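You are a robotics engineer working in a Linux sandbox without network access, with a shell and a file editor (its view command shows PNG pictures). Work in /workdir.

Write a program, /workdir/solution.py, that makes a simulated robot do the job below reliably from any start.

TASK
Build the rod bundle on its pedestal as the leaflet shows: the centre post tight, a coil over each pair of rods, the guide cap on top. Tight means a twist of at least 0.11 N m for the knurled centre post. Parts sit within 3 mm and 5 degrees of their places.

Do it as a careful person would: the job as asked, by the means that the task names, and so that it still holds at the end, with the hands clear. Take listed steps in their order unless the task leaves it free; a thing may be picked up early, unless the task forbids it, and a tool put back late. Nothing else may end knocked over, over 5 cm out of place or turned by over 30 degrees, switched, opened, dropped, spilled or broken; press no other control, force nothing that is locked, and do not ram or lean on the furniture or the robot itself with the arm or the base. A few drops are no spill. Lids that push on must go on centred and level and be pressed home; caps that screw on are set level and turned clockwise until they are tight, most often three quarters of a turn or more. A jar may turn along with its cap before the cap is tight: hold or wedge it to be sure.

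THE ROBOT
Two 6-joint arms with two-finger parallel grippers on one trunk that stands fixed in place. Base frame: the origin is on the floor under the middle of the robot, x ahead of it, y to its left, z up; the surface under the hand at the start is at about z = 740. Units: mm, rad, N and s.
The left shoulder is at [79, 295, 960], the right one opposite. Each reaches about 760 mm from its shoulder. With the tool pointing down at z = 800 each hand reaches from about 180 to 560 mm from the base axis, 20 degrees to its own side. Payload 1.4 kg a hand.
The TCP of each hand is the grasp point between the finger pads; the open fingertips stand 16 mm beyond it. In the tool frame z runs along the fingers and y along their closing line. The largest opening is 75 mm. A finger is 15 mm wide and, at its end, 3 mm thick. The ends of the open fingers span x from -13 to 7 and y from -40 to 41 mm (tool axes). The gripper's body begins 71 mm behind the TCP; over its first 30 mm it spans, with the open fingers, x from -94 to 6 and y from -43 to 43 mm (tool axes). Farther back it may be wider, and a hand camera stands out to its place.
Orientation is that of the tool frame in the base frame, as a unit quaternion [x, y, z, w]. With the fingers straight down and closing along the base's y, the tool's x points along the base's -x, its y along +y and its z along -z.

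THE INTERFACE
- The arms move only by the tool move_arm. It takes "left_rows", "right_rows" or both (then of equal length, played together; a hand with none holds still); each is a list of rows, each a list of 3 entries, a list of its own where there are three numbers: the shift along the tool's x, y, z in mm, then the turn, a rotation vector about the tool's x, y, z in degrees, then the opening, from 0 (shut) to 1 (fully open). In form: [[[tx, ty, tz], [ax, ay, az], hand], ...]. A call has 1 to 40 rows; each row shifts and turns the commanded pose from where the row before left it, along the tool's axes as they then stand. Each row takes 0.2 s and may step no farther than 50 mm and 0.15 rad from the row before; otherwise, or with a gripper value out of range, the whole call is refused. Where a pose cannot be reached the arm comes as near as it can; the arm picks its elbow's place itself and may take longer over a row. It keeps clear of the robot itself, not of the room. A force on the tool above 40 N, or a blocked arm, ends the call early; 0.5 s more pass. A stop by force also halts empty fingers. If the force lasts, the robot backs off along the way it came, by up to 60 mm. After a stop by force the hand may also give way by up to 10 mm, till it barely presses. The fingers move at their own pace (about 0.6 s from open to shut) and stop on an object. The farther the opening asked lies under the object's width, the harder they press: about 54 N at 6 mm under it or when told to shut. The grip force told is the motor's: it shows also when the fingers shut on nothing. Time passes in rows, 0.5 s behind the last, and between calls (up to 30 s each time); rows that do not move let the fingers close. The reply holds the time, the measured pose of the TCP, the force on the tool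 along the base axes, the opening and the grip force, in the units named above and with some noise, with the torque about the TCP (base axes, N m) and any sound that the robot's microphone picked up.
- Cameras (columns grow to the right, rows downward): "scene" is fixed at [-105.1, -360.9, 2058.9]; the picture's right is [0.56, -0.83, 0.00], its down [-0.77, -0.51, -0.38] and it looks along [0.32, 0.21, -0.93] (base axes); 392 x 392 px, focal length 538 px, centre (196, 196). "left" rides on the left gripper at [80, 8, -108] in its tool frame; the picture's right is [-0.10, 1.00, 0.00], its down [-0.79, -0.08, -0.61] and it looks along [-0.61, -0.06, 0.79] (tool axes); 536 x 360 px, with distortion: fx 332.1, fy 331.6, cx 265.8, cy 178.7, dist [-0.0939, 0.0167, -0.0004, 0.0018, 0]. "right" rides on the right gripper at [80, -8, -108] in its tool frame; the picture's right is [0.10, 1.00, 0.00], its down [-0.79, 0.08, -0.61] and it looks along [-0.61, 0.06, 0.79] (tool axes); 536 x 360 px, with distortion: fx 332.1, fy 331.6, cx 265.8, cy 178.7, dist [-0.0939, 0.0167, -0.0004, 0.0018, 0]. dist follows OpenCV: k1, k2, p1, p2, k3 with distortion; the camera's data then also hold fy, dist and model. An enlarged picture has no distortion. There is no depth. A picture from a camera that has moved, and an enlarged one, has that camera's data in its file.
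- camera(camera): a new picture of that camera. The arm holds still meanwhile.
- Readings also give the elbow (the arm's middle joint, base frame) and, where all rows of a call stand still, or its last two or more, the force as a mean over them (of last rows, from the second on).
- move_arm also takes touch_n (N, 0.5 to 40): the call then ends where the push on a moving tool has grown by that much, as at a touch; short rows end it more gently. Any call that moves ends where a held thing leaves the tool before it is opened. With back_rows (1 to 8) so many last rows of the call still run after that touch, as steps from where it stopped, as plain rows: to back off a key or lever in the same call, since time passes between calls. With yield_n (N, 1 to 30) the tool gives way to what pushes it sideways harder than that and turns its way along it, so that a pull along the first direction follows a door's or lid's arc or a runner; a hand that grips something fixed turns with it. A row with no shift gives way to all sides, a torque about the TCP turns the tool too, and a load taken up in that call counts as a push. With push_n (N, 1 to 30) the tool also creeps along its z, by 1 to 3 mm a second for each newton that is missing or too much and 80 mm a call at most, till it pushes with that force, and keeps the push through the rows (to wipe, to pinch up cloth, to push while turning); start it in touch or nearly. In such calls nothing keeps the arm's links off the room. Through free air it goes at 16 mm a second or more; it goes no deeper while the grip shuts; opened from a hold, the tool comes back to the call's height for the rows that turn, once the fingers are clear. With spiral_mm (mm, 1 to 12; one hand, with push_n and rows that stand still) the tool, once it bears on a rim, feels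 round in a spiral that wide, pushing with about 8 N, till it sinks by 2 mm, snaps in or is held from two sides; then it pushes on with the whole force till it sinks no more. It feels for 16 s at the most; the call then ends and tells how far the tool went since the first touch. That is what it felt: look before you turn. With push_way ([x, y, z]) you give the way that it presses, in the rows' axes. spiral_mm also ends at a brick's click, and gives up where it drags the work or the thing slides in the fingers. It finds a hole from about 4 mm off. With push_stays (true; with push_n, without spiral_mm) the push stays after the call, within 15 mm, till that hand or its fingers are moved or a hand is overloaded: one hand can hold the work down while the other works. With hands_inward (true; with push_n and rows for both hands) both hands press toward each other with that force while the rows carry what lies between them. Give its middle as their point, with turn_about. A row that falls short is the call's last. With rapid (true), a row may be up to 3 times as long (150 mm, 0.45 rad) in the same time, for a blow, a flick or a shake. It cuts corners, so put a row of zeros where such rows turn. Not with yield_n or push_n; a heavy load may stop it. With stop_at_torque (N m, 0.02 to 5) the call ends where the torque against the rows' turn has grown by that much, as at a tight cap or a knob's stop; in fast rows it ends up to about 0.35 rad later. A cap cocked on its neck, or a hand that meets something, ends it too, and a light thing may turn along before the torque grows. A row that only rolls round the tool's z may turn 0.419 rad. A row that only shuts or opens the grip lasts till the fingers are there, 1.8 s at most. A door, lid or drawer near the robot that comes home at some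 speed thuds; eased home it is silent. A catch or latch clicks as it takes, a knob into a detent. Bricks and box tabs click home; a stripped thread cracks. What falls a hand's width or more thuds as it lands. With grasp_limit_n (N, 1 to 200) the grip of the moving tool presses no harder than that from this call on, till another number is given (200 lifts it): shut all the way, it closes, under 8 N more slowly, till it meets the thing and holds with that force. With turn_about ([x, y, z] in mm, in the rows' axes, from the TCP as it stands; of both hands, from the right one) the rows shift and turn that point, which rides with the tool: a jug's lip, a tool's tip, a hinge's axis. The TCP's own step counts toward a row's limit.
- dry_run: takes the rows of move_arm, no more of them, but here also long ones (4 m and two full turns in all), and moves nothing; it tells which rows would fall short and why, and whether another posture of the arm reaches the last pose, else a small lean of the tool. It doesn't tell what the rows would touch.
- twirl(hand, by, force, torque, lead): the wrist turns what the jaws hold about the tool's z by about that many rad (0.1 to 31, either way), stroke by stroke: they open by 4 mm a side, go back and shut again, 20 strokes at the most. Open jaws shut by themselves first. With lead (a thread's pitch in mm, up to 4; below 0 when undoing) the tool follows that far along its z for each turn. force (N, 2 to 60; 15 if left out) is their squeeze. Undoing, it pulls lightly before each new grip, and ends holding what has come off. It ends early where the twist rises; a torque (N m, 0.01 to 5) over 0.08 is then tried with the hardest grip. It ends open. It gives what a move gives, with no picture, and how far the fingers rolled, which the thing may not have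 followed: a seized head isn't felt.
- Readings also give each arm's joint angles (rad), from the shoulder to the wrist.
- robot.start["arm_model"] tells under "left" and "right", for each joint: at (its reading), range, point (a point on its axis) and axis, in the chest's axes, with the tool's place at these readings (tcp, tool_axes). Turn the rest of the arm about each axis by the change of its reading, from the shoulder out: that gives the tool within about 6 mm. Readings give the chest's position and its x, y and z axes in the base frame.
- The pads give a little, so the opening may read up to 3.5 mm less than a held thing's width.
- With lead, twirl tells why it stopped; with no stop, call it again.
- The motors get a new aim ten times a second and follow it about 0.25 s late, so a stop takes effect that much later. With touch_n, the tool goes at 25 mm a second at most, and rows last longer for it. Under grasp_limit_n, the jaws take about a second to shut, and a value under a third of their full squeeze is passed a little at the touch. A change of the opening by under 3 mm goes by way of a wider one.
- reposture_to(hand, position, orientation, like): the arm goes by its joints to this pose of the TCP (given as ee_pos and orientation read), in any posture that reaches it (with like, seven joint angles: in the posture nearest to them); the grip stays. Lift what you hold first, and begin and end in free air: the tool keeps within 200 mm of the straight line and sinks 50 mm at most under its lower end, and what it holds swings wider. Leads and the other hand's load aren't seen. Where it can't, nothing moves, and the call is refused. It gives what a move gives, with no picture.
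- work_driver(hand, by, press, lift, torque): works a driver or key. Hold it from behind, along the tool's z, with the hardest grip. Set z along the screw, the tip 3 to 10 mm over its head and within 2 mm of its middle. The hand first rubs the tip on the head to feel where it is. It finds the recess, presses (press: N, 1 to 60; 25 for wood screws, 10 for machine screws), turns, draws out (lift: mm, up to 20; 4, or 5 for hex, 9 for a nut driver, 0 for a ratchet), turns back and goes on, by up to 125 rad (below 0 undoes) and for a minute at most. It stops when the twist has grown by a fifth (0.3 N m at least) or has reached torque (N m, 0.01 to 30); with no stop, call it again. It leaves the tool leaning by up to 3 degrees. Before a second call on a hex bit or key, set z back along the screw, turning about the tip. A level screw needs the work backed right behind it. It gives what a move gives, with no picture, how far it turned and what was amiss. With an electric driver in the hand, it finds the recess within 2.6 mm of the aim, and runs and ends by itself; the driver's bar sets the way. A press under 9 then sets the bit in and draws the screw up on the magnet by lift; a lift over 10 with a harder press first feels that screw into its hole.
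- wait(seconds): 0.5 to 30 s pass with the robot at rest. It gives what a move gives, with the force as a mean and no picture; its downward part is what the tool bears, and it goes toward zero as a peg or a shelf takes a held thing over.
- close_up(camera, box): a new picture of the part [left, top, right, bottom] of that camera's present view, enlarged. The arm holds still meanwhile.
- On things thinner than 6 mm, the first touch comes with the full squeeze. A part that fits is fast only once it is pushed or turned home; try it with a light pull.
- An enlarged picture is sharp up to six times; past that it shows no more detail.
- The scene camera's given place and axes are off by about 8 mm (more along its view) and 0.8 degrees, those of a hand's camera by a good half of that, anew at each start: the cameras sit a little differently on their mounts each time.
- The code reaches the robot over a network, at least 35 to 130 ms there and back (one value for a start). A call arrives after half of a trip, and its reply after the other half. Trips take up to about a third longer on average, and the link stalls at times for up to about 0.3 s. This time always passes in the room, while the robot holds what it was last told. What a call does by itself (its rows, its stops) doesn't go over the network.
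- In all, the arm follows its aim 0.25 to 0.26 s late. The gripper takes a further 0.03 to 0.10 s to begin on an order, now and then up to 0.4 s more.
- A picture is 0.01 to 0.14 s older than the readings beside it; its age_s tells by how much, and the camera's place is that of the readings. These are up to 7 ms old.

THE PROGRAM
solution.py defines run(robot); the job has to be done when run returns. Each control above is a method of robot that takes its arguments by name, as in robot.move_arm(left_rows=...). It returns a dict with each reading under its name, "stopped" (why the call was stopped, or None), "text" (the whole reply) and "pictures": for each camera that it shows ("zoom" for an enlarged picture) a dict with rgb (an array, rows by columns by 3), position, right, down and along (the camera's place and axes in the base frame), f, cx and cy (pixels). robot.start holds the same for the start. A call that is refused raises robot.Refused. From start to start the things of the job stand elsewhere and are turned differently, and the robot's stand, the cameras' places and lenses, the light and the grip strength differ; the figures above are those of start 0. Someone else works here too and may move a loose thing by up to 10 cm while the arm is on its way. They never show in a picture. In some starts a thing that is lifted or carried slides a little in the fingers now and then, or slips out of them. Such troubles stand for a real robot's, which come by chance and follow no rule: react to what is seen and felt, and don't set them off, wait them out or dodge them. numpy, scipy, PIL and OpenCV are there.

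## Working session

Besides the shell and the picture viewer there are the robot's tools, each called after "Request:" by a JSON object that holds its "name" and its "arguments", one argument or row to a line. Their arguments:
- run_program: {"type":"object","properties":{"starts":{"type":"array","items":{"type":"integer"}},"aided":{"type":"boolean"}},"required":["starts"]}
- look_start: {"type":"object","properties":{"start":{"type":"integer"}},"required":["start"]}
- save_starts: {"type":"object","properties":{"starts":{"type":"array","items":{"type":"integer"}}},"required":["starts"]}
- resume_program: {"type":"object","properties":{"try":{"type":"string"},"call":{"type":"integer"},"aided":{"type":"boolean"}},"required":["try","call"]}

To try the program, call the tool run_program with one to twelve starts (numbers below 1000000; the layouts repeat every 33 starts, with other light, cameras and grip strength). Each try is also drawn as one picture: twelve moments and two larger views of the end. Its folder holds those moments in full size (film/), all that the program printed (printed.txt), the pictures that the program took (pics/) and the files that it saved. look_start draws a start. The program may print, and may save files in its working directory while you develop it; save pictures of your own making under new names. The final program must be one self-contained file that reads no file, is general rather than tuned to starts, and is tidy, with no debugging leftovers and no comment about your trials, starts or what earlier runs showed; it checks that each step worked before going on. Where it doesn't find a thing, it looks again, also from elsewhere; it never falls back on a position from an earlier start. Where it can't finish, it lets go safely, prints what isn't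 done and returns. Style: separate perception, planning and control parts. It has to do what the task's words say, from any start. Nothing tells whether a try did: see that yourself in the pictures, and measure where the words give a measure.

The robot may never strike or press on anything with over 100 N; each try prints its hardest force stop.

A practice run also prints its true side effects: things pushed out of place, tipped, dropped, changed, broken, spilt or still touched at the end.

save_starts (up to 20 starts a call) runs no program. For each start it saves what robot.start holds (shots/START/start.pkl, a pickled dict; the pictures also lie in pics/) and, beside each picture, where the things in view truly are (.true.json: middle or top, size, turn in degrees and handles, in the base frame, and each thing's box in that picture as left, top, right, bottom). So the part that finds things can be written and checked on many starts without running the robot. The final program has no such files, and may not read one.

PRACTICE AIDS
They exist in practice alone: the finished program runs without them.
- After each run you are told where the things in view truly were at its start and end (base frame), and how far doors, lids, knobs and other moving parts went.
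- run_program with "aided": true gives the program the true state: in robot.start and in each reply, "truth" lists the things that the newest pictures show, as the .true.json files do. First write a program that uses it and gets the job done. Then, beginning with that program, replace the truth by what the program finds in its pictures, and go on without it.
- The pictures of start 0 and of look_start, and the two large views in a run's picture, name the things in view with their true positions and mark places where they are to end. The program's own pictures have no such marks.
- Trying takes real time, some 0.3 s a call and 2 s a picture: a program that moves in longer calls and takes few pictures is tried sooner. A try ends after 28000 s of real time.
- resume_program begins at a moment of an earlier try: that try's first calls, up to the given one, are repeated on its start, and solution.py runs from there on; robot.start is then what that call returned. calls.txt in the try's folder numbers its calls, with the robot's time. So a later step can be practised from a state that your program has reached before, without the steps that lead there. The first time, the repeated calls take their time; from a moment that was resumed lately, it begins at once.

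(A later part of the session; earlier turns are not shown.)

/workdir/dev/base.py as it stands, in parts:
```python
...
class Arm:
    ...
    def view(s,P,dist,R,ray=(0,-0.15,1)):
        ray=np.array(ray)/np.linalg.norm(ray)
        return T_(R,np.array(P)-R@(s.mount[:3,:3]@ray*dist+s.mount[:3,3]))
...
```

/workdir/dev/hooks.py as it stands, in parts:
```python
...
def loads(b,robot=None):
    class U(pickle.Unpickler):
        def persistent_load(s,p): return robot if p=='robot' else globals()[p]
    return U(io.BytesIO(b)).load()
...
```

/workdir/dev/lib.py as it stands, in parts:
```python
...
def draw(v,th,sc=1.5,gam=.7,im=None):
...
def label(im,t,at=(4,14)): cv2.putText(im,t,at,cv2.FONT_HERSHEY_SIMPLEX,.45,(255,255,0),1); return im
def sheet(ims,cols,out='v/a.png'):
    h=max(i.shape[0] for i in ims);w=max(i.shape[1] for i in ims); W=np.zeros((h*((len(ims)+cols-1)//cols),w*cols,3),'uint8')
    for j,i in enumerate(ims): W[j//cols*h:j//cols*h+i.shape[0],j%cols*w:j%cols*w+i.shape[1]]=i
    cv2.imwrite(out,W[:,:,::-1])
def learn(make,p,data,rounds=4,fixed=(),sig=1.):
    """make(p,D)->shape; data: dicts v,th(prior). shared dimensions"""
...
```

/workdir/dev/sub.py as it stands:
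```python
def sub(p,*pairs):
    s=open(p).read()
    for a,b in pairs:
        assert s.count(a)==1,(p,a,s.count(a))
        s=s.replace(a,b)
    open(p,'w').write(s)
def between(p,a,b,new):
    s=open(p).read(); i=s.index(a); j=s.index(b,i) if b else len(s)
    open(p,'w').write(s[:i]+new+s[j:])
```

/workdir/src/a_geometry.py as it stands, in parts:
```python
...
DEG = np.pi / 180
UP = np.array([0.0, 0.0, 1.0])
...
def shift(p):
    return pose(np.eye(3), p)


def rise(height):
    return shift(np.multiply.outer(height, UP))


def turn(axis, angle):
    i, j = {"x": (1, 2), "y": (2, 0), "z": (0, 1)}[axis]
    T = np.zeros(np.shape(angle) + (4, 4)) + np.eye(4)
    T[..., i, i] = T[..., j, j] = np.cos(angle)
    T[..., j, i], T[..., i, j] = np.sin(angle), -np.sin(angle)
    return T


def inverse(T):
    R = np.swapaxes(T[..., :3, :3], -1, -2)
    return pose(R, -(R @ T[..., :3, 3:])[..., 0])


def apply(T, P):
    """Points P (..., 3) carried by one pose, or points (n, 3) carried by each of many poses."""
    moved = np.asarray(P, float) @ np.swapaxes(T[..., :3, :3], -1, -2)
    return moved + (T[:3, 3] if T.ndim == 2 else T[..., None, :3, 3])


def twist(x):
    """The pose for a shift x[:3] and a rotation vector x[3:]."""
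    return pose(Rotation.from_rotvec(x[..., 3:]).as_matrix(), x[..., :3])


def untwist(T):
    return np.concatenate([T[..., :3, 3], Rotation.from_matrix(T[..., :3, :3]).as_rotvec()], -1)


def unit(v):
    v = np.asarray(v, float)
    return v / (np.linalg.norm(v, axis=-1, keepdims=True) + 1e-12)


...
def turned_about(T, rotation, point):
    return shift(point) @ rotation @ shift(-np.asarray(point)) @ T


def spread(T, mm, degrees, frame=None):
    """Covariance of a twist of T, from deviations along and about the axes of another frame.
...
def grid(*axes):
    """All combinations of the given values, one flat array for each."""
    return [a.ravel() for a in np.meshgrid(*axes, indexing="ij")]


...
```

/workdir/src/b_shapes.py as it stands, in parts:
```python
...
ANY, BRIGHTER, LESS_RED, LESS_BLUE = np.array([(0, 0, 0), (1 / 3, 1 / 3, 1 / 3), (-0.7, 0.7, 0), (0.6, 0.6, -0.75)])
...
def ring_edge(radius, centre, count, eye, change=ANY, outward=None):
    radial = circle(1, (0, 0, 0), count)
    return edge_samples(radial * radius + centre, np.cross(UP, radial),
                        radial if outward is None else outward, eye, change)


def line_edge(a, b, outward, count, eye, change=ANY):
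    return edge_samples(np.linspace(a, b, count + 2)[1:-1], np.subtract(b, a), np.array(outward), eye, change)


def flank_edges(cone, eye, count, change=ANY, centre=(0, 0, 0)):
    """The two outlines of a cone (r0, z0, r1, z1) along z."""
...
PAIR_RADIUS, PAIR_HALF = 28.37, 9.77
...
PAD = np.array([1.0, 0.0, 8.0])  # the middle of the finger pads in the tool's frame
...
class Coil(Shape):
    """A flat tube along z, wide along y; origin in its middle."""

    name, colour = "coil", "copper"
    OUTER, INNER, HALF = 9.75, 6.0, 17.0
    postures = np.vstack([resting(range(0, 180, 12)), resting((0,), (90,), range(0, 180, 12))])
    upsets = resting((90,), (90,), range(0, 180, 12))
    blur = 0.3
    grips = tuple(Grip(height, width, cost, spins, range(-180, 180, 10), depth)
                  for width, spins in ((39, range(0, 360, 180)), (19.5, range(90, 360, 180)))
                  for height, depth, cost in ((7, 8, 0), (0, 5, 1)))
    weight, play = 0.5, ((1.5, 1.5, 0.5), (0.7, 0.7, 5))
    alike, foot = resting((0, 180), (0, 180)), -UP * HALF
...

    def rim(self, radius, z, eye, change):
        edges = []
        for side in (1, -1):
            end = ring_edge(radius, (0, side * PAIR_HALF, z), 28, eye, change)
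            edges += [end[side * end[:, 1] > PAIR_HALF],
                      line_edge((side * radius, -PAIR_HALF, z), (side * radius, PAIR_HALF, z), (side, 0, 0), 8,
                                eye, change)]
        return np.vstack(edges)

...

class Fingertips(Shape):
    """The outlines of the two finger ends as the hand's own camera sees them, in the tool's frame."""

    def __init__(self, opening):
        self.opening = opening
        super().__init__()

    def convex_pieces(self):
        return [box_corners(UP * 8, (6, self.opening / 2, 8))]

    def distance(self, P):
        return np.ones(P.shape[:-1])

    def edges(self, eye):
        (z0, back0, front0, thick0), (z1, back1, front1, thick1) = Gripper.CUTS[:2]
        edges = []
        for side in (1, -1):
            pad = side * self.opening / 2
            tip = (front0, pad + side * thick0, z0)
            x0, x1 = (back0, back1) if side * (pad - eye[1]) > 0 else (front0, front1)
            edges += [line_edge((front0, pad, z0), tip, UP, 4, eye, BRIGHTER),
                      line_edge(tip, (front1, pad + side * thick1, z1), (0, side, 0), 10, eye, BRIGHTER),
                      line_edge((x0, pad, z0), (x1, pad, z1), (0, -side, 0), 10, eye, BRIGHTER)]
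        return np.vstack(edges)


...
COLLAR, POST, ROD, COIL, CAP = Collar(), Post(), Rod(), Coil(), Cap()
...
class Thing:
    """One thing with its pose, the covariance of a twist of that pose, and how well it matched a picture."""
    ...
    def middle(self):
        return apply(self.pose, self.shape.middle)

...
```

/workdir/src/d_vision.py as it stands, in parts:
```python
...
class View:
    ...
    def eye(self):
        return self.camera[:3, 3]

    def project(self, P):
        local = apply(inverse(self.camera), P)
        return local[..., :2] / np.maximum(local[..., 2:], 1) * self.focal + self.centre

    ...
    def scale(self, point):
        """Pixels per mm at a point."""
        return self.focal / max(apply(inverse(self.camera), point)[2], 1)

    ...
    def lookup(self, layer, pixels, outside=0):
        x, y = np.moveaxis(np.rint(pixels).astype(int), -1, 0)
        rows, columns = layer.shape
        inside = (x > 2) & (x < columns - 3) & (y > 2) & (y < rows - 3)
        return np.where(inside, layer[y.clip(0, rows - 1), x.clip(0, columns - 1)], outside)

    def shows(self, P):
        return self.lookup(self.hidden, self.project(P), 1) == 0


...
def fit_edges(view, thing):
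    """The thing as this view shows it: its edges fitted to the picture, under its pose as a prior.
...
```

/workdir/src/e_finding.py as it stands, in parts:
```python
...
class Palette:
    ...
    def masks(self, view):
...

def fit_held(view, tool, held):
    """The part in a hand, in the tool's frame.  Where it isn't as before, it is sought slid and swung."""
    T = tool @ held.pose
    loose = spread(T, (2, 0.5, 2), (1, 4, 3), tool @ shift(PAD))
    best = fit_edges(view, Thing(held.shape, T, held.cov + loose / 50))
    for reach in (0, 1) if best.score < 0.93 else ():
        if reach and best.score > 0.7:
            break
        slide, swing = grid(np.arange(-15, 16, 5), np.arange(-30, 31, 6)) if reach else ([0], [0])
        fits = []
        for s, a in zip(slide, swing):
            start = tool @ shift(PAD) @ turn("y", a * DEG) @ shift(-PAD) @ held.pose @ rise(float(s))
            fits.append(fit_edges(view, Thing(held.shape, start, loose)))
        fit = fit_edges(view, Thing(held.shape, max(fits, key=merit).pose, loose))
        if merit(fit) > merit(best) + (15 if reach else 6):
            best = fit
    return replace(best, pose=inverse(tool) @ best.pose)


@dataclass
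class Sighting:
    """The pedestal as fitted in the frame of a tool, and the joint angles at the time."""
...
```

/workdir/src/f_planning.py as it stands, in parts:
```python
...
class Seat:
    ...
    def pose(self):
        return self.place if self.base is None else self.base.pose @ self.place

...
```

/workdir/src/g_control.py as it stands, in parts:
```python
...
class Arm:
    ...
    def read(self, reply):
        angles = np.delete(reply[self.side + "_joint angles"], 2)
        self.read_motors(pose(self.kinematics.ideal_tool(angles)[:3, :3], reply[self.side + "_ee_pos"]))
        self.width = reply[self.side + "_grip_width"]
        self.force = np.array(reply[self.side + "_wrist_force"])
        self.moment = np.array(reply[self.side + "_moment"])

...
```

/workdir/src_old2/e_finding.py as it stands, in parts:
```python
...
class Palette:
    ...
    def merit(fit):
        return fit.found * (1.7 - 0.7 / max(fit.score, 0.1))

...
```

```bash
cd /workdir && python - <<'E'
exec(open('dev/sub.py').read())
between('src/e_finding.py','def fit_held','@dataclass\nclass Sighting','''def fit_held(view, tool, held):
    """The part in a hand, in the tool's frame.  Where it isn't quite as before, it is sought slid and swung."""
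    T = tool @ held.pose
    loose = spread(T, (2, 0.5, 2), (1, 4, 3), tool @ shift(PAD))
    best = fit_edges(view, Thing(held.shape, T, held.cov + loose / 50))
    for enough, gain, slides, swings in ((0.93, 6, [0], [0]), (0.88, 8, range(-18, 10, 3), [0]),
                                         (0.7, 15, range(-15, 16, 5), range(-30, 31, 6))):
        if best.score < enough:
            starts = [tool @ shift(PAD) @ turn("y", swing * DEG) @ shift(-PAD) @ held.pose @ rise(float(slide))
                      for slide, swing in zip(*grid(slides, swings))]
            fit = max((fit_edges(view, Thing(held.shape, start, loose)) for start in starts), key=merit)
            fit = fit_edges(view, Thing(held.shape, fit.pose, loose))
            if merit(fit) > merit(best) + gain:
                best = fit
    return replace(best, pose=inverse(tool) @ best.pose)


''')
E
cat > dev/h2.py <<'E'
exec(open('/workdir/dev/lib.py').read())
for run in sys.argv[1:]:
  N=loads(open(run+'/notes.pkl','rb').read())
  for tag,n,v,th,ex in N:
    if tag!='held' or not ex: continue
    tool,before=ex[0]; t=time.time()
    h=fit_held(v,tool,before)
    d=untwist(inverse(before.pose)@h.pose)
    print(n,th.shape.name,f'old {th.score:.2f}/{th.found} new {h.score:.2f}/{h.found}',np.r_[(apply(h.pose,apply(inverse(before.pose),PAD))-PAD)@before.pose[:3,:3],d[3:]/DEG].round(1),f'{time.time()-t:.1f}s',
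      [round(merit(fit_edges(v,Thing(th.shape,tool@before.pose@rise(float(s)),spread(tool@before.pose,(2,.5,2),(1,4,3),tool@shift(PAD)))))) for s in range(-18,10,3)])
E
python dev/h2.py runs/022_start29 runs/021_start29
```

```text
199 rod old 0.87/65 new 0.85/64 [-0.3  0.  -0.4  0.3  0.9  1. ] 0.4s [25, 28, 29, 44, 61, 57, 58, 58, 56, 55]
216 rod old 0.81/59 new 0.82/60 [-0.2  0.1 -0.3 -0.1 -2.1  0.1] 0.4s [47, 34, 33, 37, 43, 49, 51, 47, 50, 54]
218 rod old 0.89/65 new 0.89/65 [-0.1 -0.   0.2 -0.3  0.5  0.4] 0.1s [24, 30, 28, 30, 48, 48, 57, 63, 57, 54]
234 rod old 0.79/58 new 0.77/57 [-0.4  0.5 -0.6 -1.  -1.2 -0.1] 0.4s [37, 28, 31, 32, 45, 43, 45, 47, 46, 46]
251 rod old 0.82/61 new 0.84/62 [-0.  -0.1 -0.3 -1.  -0.6  0.3] 0.5s [27, 28, 34, 31, 58, 58, 54, 57, 46, 38]
268 rod old 0.75/57 new 0.91/69 [ -0.4  -0.1 -10.8  -0.1  -1.5   0. ] 0.4s [54, 64, 60, 64, 63, 53, 34, 46, 50, 36]
270 rod old 0.69/53 new 0.87/54 [  0.6  -0.4 -10.3   0.   -4.2  -0.2] 0.5s [29, 44, 46, 44, 44, 37, 36, 33, 37, 33]
272 rod old 0.71/55 new 0.87/55 [  2.3   0.  -10.7  -0.3  -4.2   0.4] 0.4s [28, 47, 50, 38, 45, 45, 36, 43, 47, 48]
274 rod old 0.74/56 new 0.79/58 [-0.6 -0.8  9.1 -0.1 -0.2 -0.1] 0.5s [19, 41, 32, 46, 49, 29, 28, 41, 50, 48]
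277 rod old 0.86/65 new 0.86/65 [-2.9  0.9 -3.5  0.1 -2.7 -0.5] 0.5s [33, 57, 51, 46, 64, 64, 52, 48, 35, 36]
294 rod old 0.84/63 new 0.83/62 [-0.2 -0.5  0.  -0.9  1.2  1.2] 0.5s [17, 19, 30, 34, 55, 53, 53, 53, 48, 44]
312 coil old 0.71/63 new 0.70/62 [ 2.4 -0.1 -1.8 -0.2  0.2 -0.7] 1.7s [-14, -20, -16, -17, -21, 43, 27, 29, -13, -16]Traceback (most recent call last):
  File "/workdir/dev/h2.py", line 4, in <module>
    for tag,n,v,th,ex in N:
        ^^^^^^^^^^^^^
ValueError: not enough values to unpack (expected 5, got 4)
```

```bash
cd /workdir && cat > dev/h3.py <<'E'
exec(open('/workdir/dev/lib.py').read())
N=loads(open('runs/022_start29/notes.pkl','rb').read()); ims=[]
for tag,n,v,th,ex in N:
    if tag!='held' or n not in(251,268,270,272,274,277): continue
    tool,before=ex[0]
    h=fit_held(v,tool,before); h=replace(h,pose=tool@h.pose)
    im=draw(v,h,2.); c=(v.project(apply(h.pose,UP*95))*2).astype(int)
    im=np.pad(im,((200,200),(200,200),(0,0)))[c[1]+50:c[1]+400,c[0]+50:c[0]+350].copy()
    ims.append(label(cv2.resize(im,None,fx=1.4,fy=1.4),f'{n} {h.score:.2f}'))
sheet(ims,3)
E
python dev/h3.py
```

```text
(no output)
```

View /workdir/v/a.png

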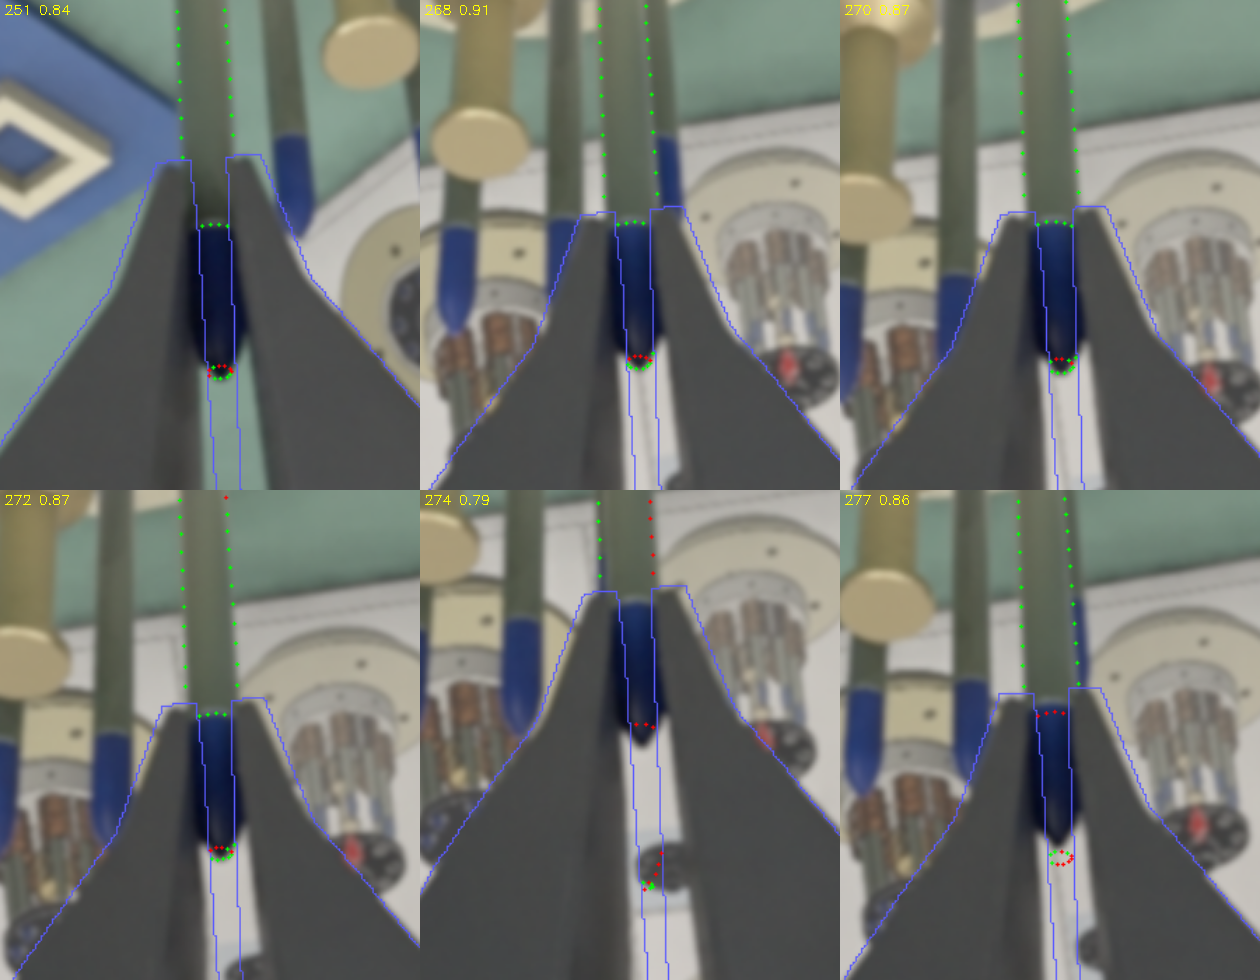

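```bash
cd /workdir && python - <<'E'
exec(open('dev/sub.py').read())
between('src/e_finding.py','def fit_held','@dataclass\nclass Sighting','''def nose_slide(view, blue, T):
    """How far a rod that was at T has slid along itself, going by where its blue nose is seen."""
    heights, slides = np.arange(92.5, 126), np.arange(-25.0, 13)
    radii = np.interp(heights, (ROD.TAPER, ROD.LENGTH), (ROD.RADIUS, ROD.TIP))
    facing = unit(apply(inverse(T), view.eye) * (1, 1, 0))
    P = apply(T @ rise(slides), np.outer(radii, facing) + np.outer(heights, UP))
    seen, nose = view.lookup(blue, view.project(P)), (heights > ROD.NOSE) & (heights < ROD.LENGTH)
    votes = np.where(nose, 2 * seen - view.shows(P), -seen).sum(1)
    best = np.argmax(votes)
    return slides[best] if votes[best] > max(votes[abs(slides) < 2].max() + 2, 6) else 0.0


def fit_held(view, masks, tool, held):
    """The part in a hand, in the tool's frame.  Where it isn't as before, it is sought slid and swung."""
    T = tool @ held.pose
    loose = spread(T, (2, 0.5, 2), (1, 4, 3), tool @ shift(PAD))
    slid = nose_slide(view, masks["blue"], T) if held.shape is ROD else 0.0
    T = T @ rise(slid)
    best = fit_edges(view, Thing(held.shape, T, loose if slid else held.cov + loose / 50))
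    slides = (0,) if held.shape is ROD else range(-15, 16, 5)
    for enough, gain, slides, swings in ((0.93, 6, (0,), (0,)), (0.7, 15, slides, range(-30, 31, 6))):
        if best.score < enough:
            starts = [turned_about(T @ rise(float(slide)), twist(np.r_[0, 0, 0, tool[:3, 1] * swing * DEG]), apply(tool, PAD))
                      for slide, swing in zip(*grid(slides, swings))]
            fit = max((fit_edges(view, Thing(held.shape, start, loose)) for start in starts), key=merit)
            fit = fit_edges(view, Thing(held.shape, fit.pose, loose))
            if merit(fit) > merit(best) + gain:
                best = fit
    return replace(best, pose=inverse(tool) @ best.pose)


''')
E
cat > dev/h2.py <<'E'
exec(open('/workdir/dev/lib.py').read())
n,job=loads(open('runs/019_start29/job_188.pkl','rb').read()); pal=job.arms[0].palette
for run in sys.argv[1:]:
  N=loads(open(run+'/notes.pkl','rb').read())
  for tag,n,v,th,ex in N:
    if tag!='held' or not ex: continue
    tool,before=ex[0]; t=time.time()
    h=fit_held(v,pal.masks(v),tool,before)
    d=untwist(inverse(before.pose)@h.pose)
    print(n,th.shape.name,f'old {th.score:.2f}/{th.found} new {h.score:.2f}/{h.found}',np.r_[(apply(h.pose,apply(inverse(before.pose),PAD))-PAD)@before.pose[:3,:3],d[3:]/DEG].round(1),f'{time.time()-t:.1f}s',nose_slide(v,pal.masks(v)['blue'],tool@before.pose), apply(inverse(h.pose),PAD).round(1))
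E
python dev/h2.py runs/022_start29
```

```text
199 rod old 0.87/65 new 0.85/64 [-0.3  0.  -0.4  0.3  0.9  1. ] 0.1s 0.0 [  0.3  -0.3 100.4]
216 rod old 0.81/59 new 0.82/60 [-0.2  0.1 -0.3 -0.1 -2.1  0.1] 0.1s 0.0 [ 1.8 -0.1 99. ]
218 rod old 0.89/65 new 0.89/65 [-0.1 -0.   0.2 -0.3  0.5  0.4] 0.1s 0.0 [ 1.9 -0.  98.8]
234 rod old 0.79/58 new 0.77/57 [-0.4  0.5 -0.6 -1.  -1.2 -0.1] 0.1s 0.0 [ 0.2 -0.3 99.4]
251 rod old 0.82/61 new 0.84/62 [-0.  -0.1 -0.3 -1.  -0.6  0.3] 0.1s 0.0 [-0.5  0.7 99.6]
268 rod old 0.75/57 new 0.91/70 [  0.2  -0.1 -11.2  -0.1  -1.4   0. ] 0.1s -11.0 [ -1.2   0.1 109.2]
270 rod old 0.69/53 new 0.81/51 [  0.4  -0.4 -10.3   0.1  -2.7  -0.3] 0.1s -11.0 [ -0.6   0.2 108.7]
272 rod old 0.71/55 new 0.88/56 [  2.   -0.  -10.8  -0.1  -2.6   0.2] 0.1s -12.0 [ -2.    0.3 109.6]
274 rod old 0.74/56 new 0.75/54 [  1.2  -0.  -11.8  -1.    2.7   1.2] 0.1s -15.0 [ -2.6   0.1 110.5]
277 rod old 0.86/65 new 0.73/58 [ 0.2  0.2 -7.5  1.4  1.8 -2. ] 0.1s -8.0 [  0.6   0.6 107. ]
294 rod old 0.84/63 new 0.83/62 [-0.2 -0.5  0.  -0.9  1.2  1.2] 0.1s 0.0 [  0.2   0.2 101.4]
312 coil old 0.71/63 new 0.59/52 [ 0.9 -0.1  0.4 -0.3 -2.2  0.4] 1.4s 0.0 [-1.5  0.1  5.6]
```

```bash
cd /workdir && cat > dev/h3.py <<'E'
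exec(open('/workdir/dev/lib.py').read())
N=loads(open('runs/022_start29/notes.pkl','rb').read()); ims=[]
for tag,n,v,th,ex in N:
    if th is None or th.shape is not COIL or n in(325,): continue
    sc=500/(75*v.scale(th.middle))
    im=draw(v,th,sc); c=(v.project(th.middle)*sc).astype(int)
    im=np.pad(im,((300,300),(300,300),(0,0)))[c[1]+90:c[1]+510,c[0]+90:c[0]+510].copy()
    ims.append(label(im,f'{n} {tag} {th.score:.2f}'))
sheet(ims[1:],3)
E
python dev/h3.py
```

```text
(no output)
```

View /workdir/v/a.png

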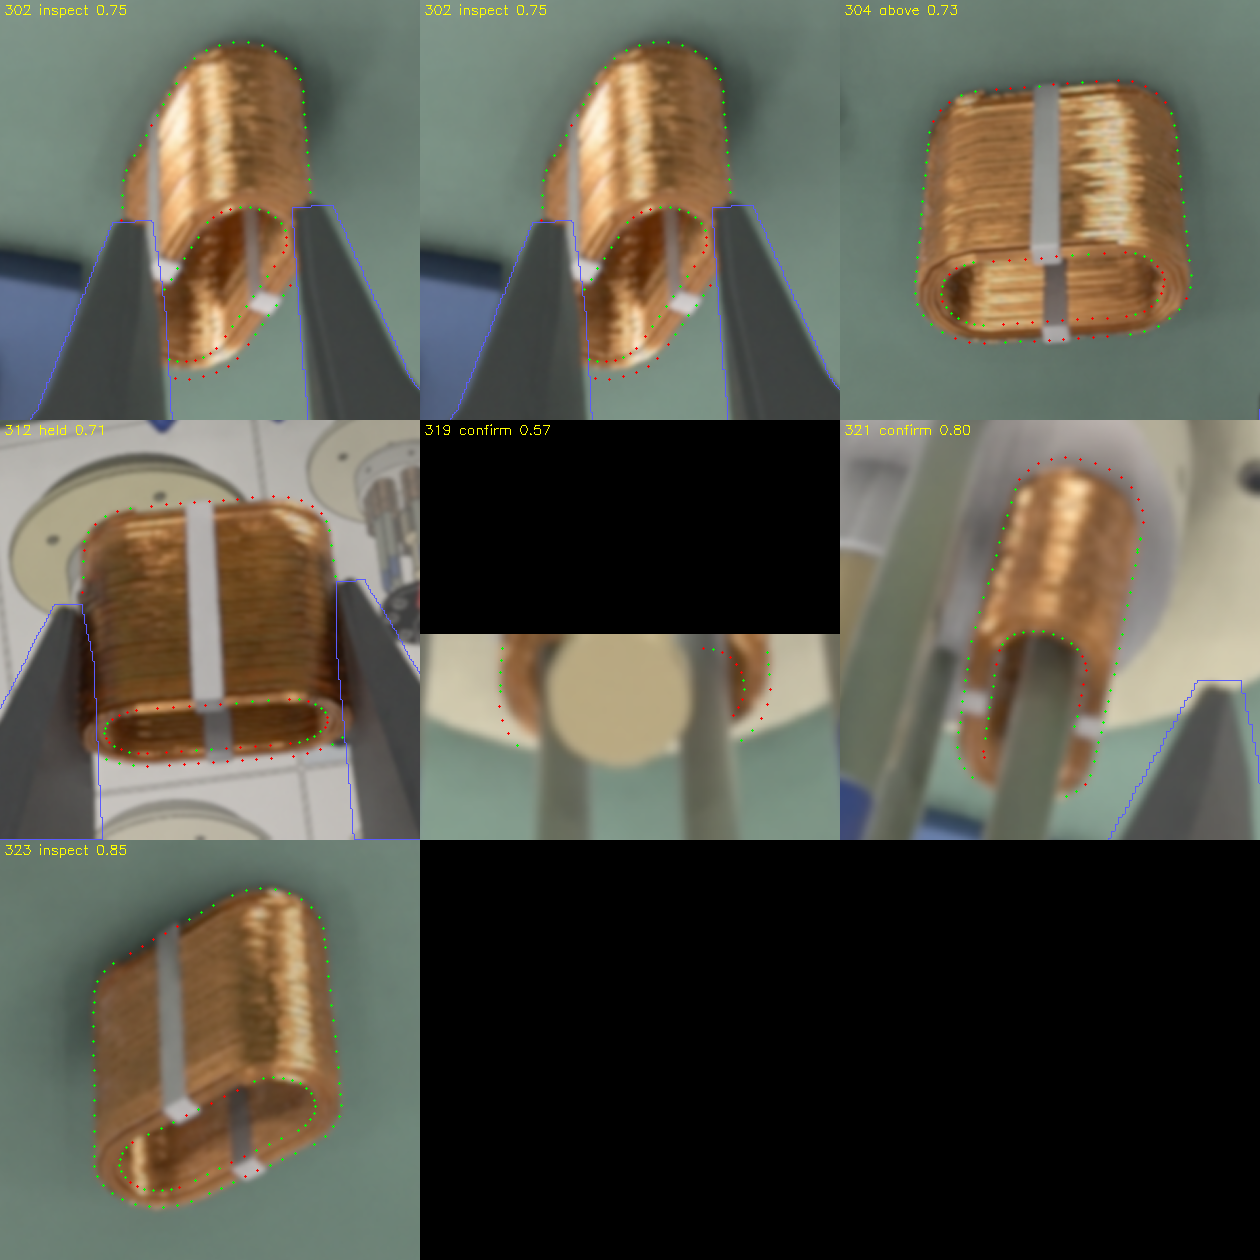

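```bash
cd /workdir && python - <<'E'
exec(open('dev/sub.py').read())
sub('src/b_shapes.py',('OUTER, INNER, HALF = 9.75, 6.0, 17.0','OUTER, INNER, HALF, ROUNDING, TAPE = 9.75, 6.0, 17.0, 2.0, 2.0'))
between('src/b_shapes.py','    def rim(self, radius, z, eye, change):','class Fingertips','''    def rounded_rim(self, side, eye):
        """The outline of the rim at one end, where it is one."""
        radius, z, edges = self.OUTER - self.ROUNDING, side * (self.HALF - self.ROUNDING), []
        for way in (1, -1):
            end = ring_edge(radius, (0, way * PAIR_HALF, z), 28, eye, LESS_RED)
            flat = line_edge((way * radius, -PAIR_HALF, z), (way * radius, PAIR_HALF, z), (way, 0, 0), 8, eye, LESS_RED)
            edges += [end[way * end[:, 1] > PAIR_HALF], flat[abs(flat[:, 1]) > self.TAPE]]
        edges = np.vstack(edges)
        edges[:, :3] += self.ROUNDING * edges[:, 3:6]
        return edges[side * edges[:, 5] > 0]

    def edges(self, eye):
        edges, x = [], np.sign(eye[0]) * self.OUTER
        straight = self.HALF - self.ROUNDING
        for side in (1, -1):
            flanks = flank_edges((self.OUTER, -straight, self.OUTER, straight), eye, 10, LESS_RED, (0, side * PAIR_HALF, 0))
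            edges += [self.rounded_rim(side, eye), flanks[side * flanks[:, 1] > PAIR_HALF]]
            if abs(unit(eye - (x, 0, 0))[0]) > 0.3:
                edges.append(line_edge((x, side * self.TAPE, -straight), (x, side * self.TAPE, straight),
                                       (0, -side, 0), 8, eye, LESS_RED))
        return np.vstack(edges)


''')
E
cat > dev/h4.py <<'E'
exec(open('/workdir/dev/lib.py').read())
N=loads(open('runs/022_start29/notes.pkl','rb').read()); ims=[]
data=[dict(v=v,th=th,cov=spread(th.pose,2,4),n=n) for tag,n,v,th,ex in N if th is not None and th.shape is COIL and n in(302,304,312,321,323)][2:]
p=learn(sub(Coil),dict(OUTER=9.75,HALF=17.,ROUNDING=2.,TAPE=2.),data,6,fixed=sys.argv[1:])
for D in data:
    v,th=D['v'],D['th']
    sc=500/(75*v.scale(th.middle))
    im=draw(v,th,sc); c=(v.project(th.middle)*sc).astype(int)
    im=np.pad(im,((300,300),(300,300),(0,0)))[c[1]+90:c[1]+510,c[0]+90:c[0]+510].copy()
    ims.append(label(im,f'{D["n"]} {th.score:.2f} {th.middle.round(1)} {th.tilt/DEG:.1f}'))
sheet(ims,3)
E
python dev/h4.py; python dev/h4.py HALF
```

```text
{'OUTER': 9.76, 'HALF': 16.39, 'ROUNDING': 0.8, 'TAPE': 2.03} score 0.975
{'OUTER': 9.73, 'HALF': 17.0, 'ROUNDING': 1.81, 'TAPE': 2.02} score 0.983
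```

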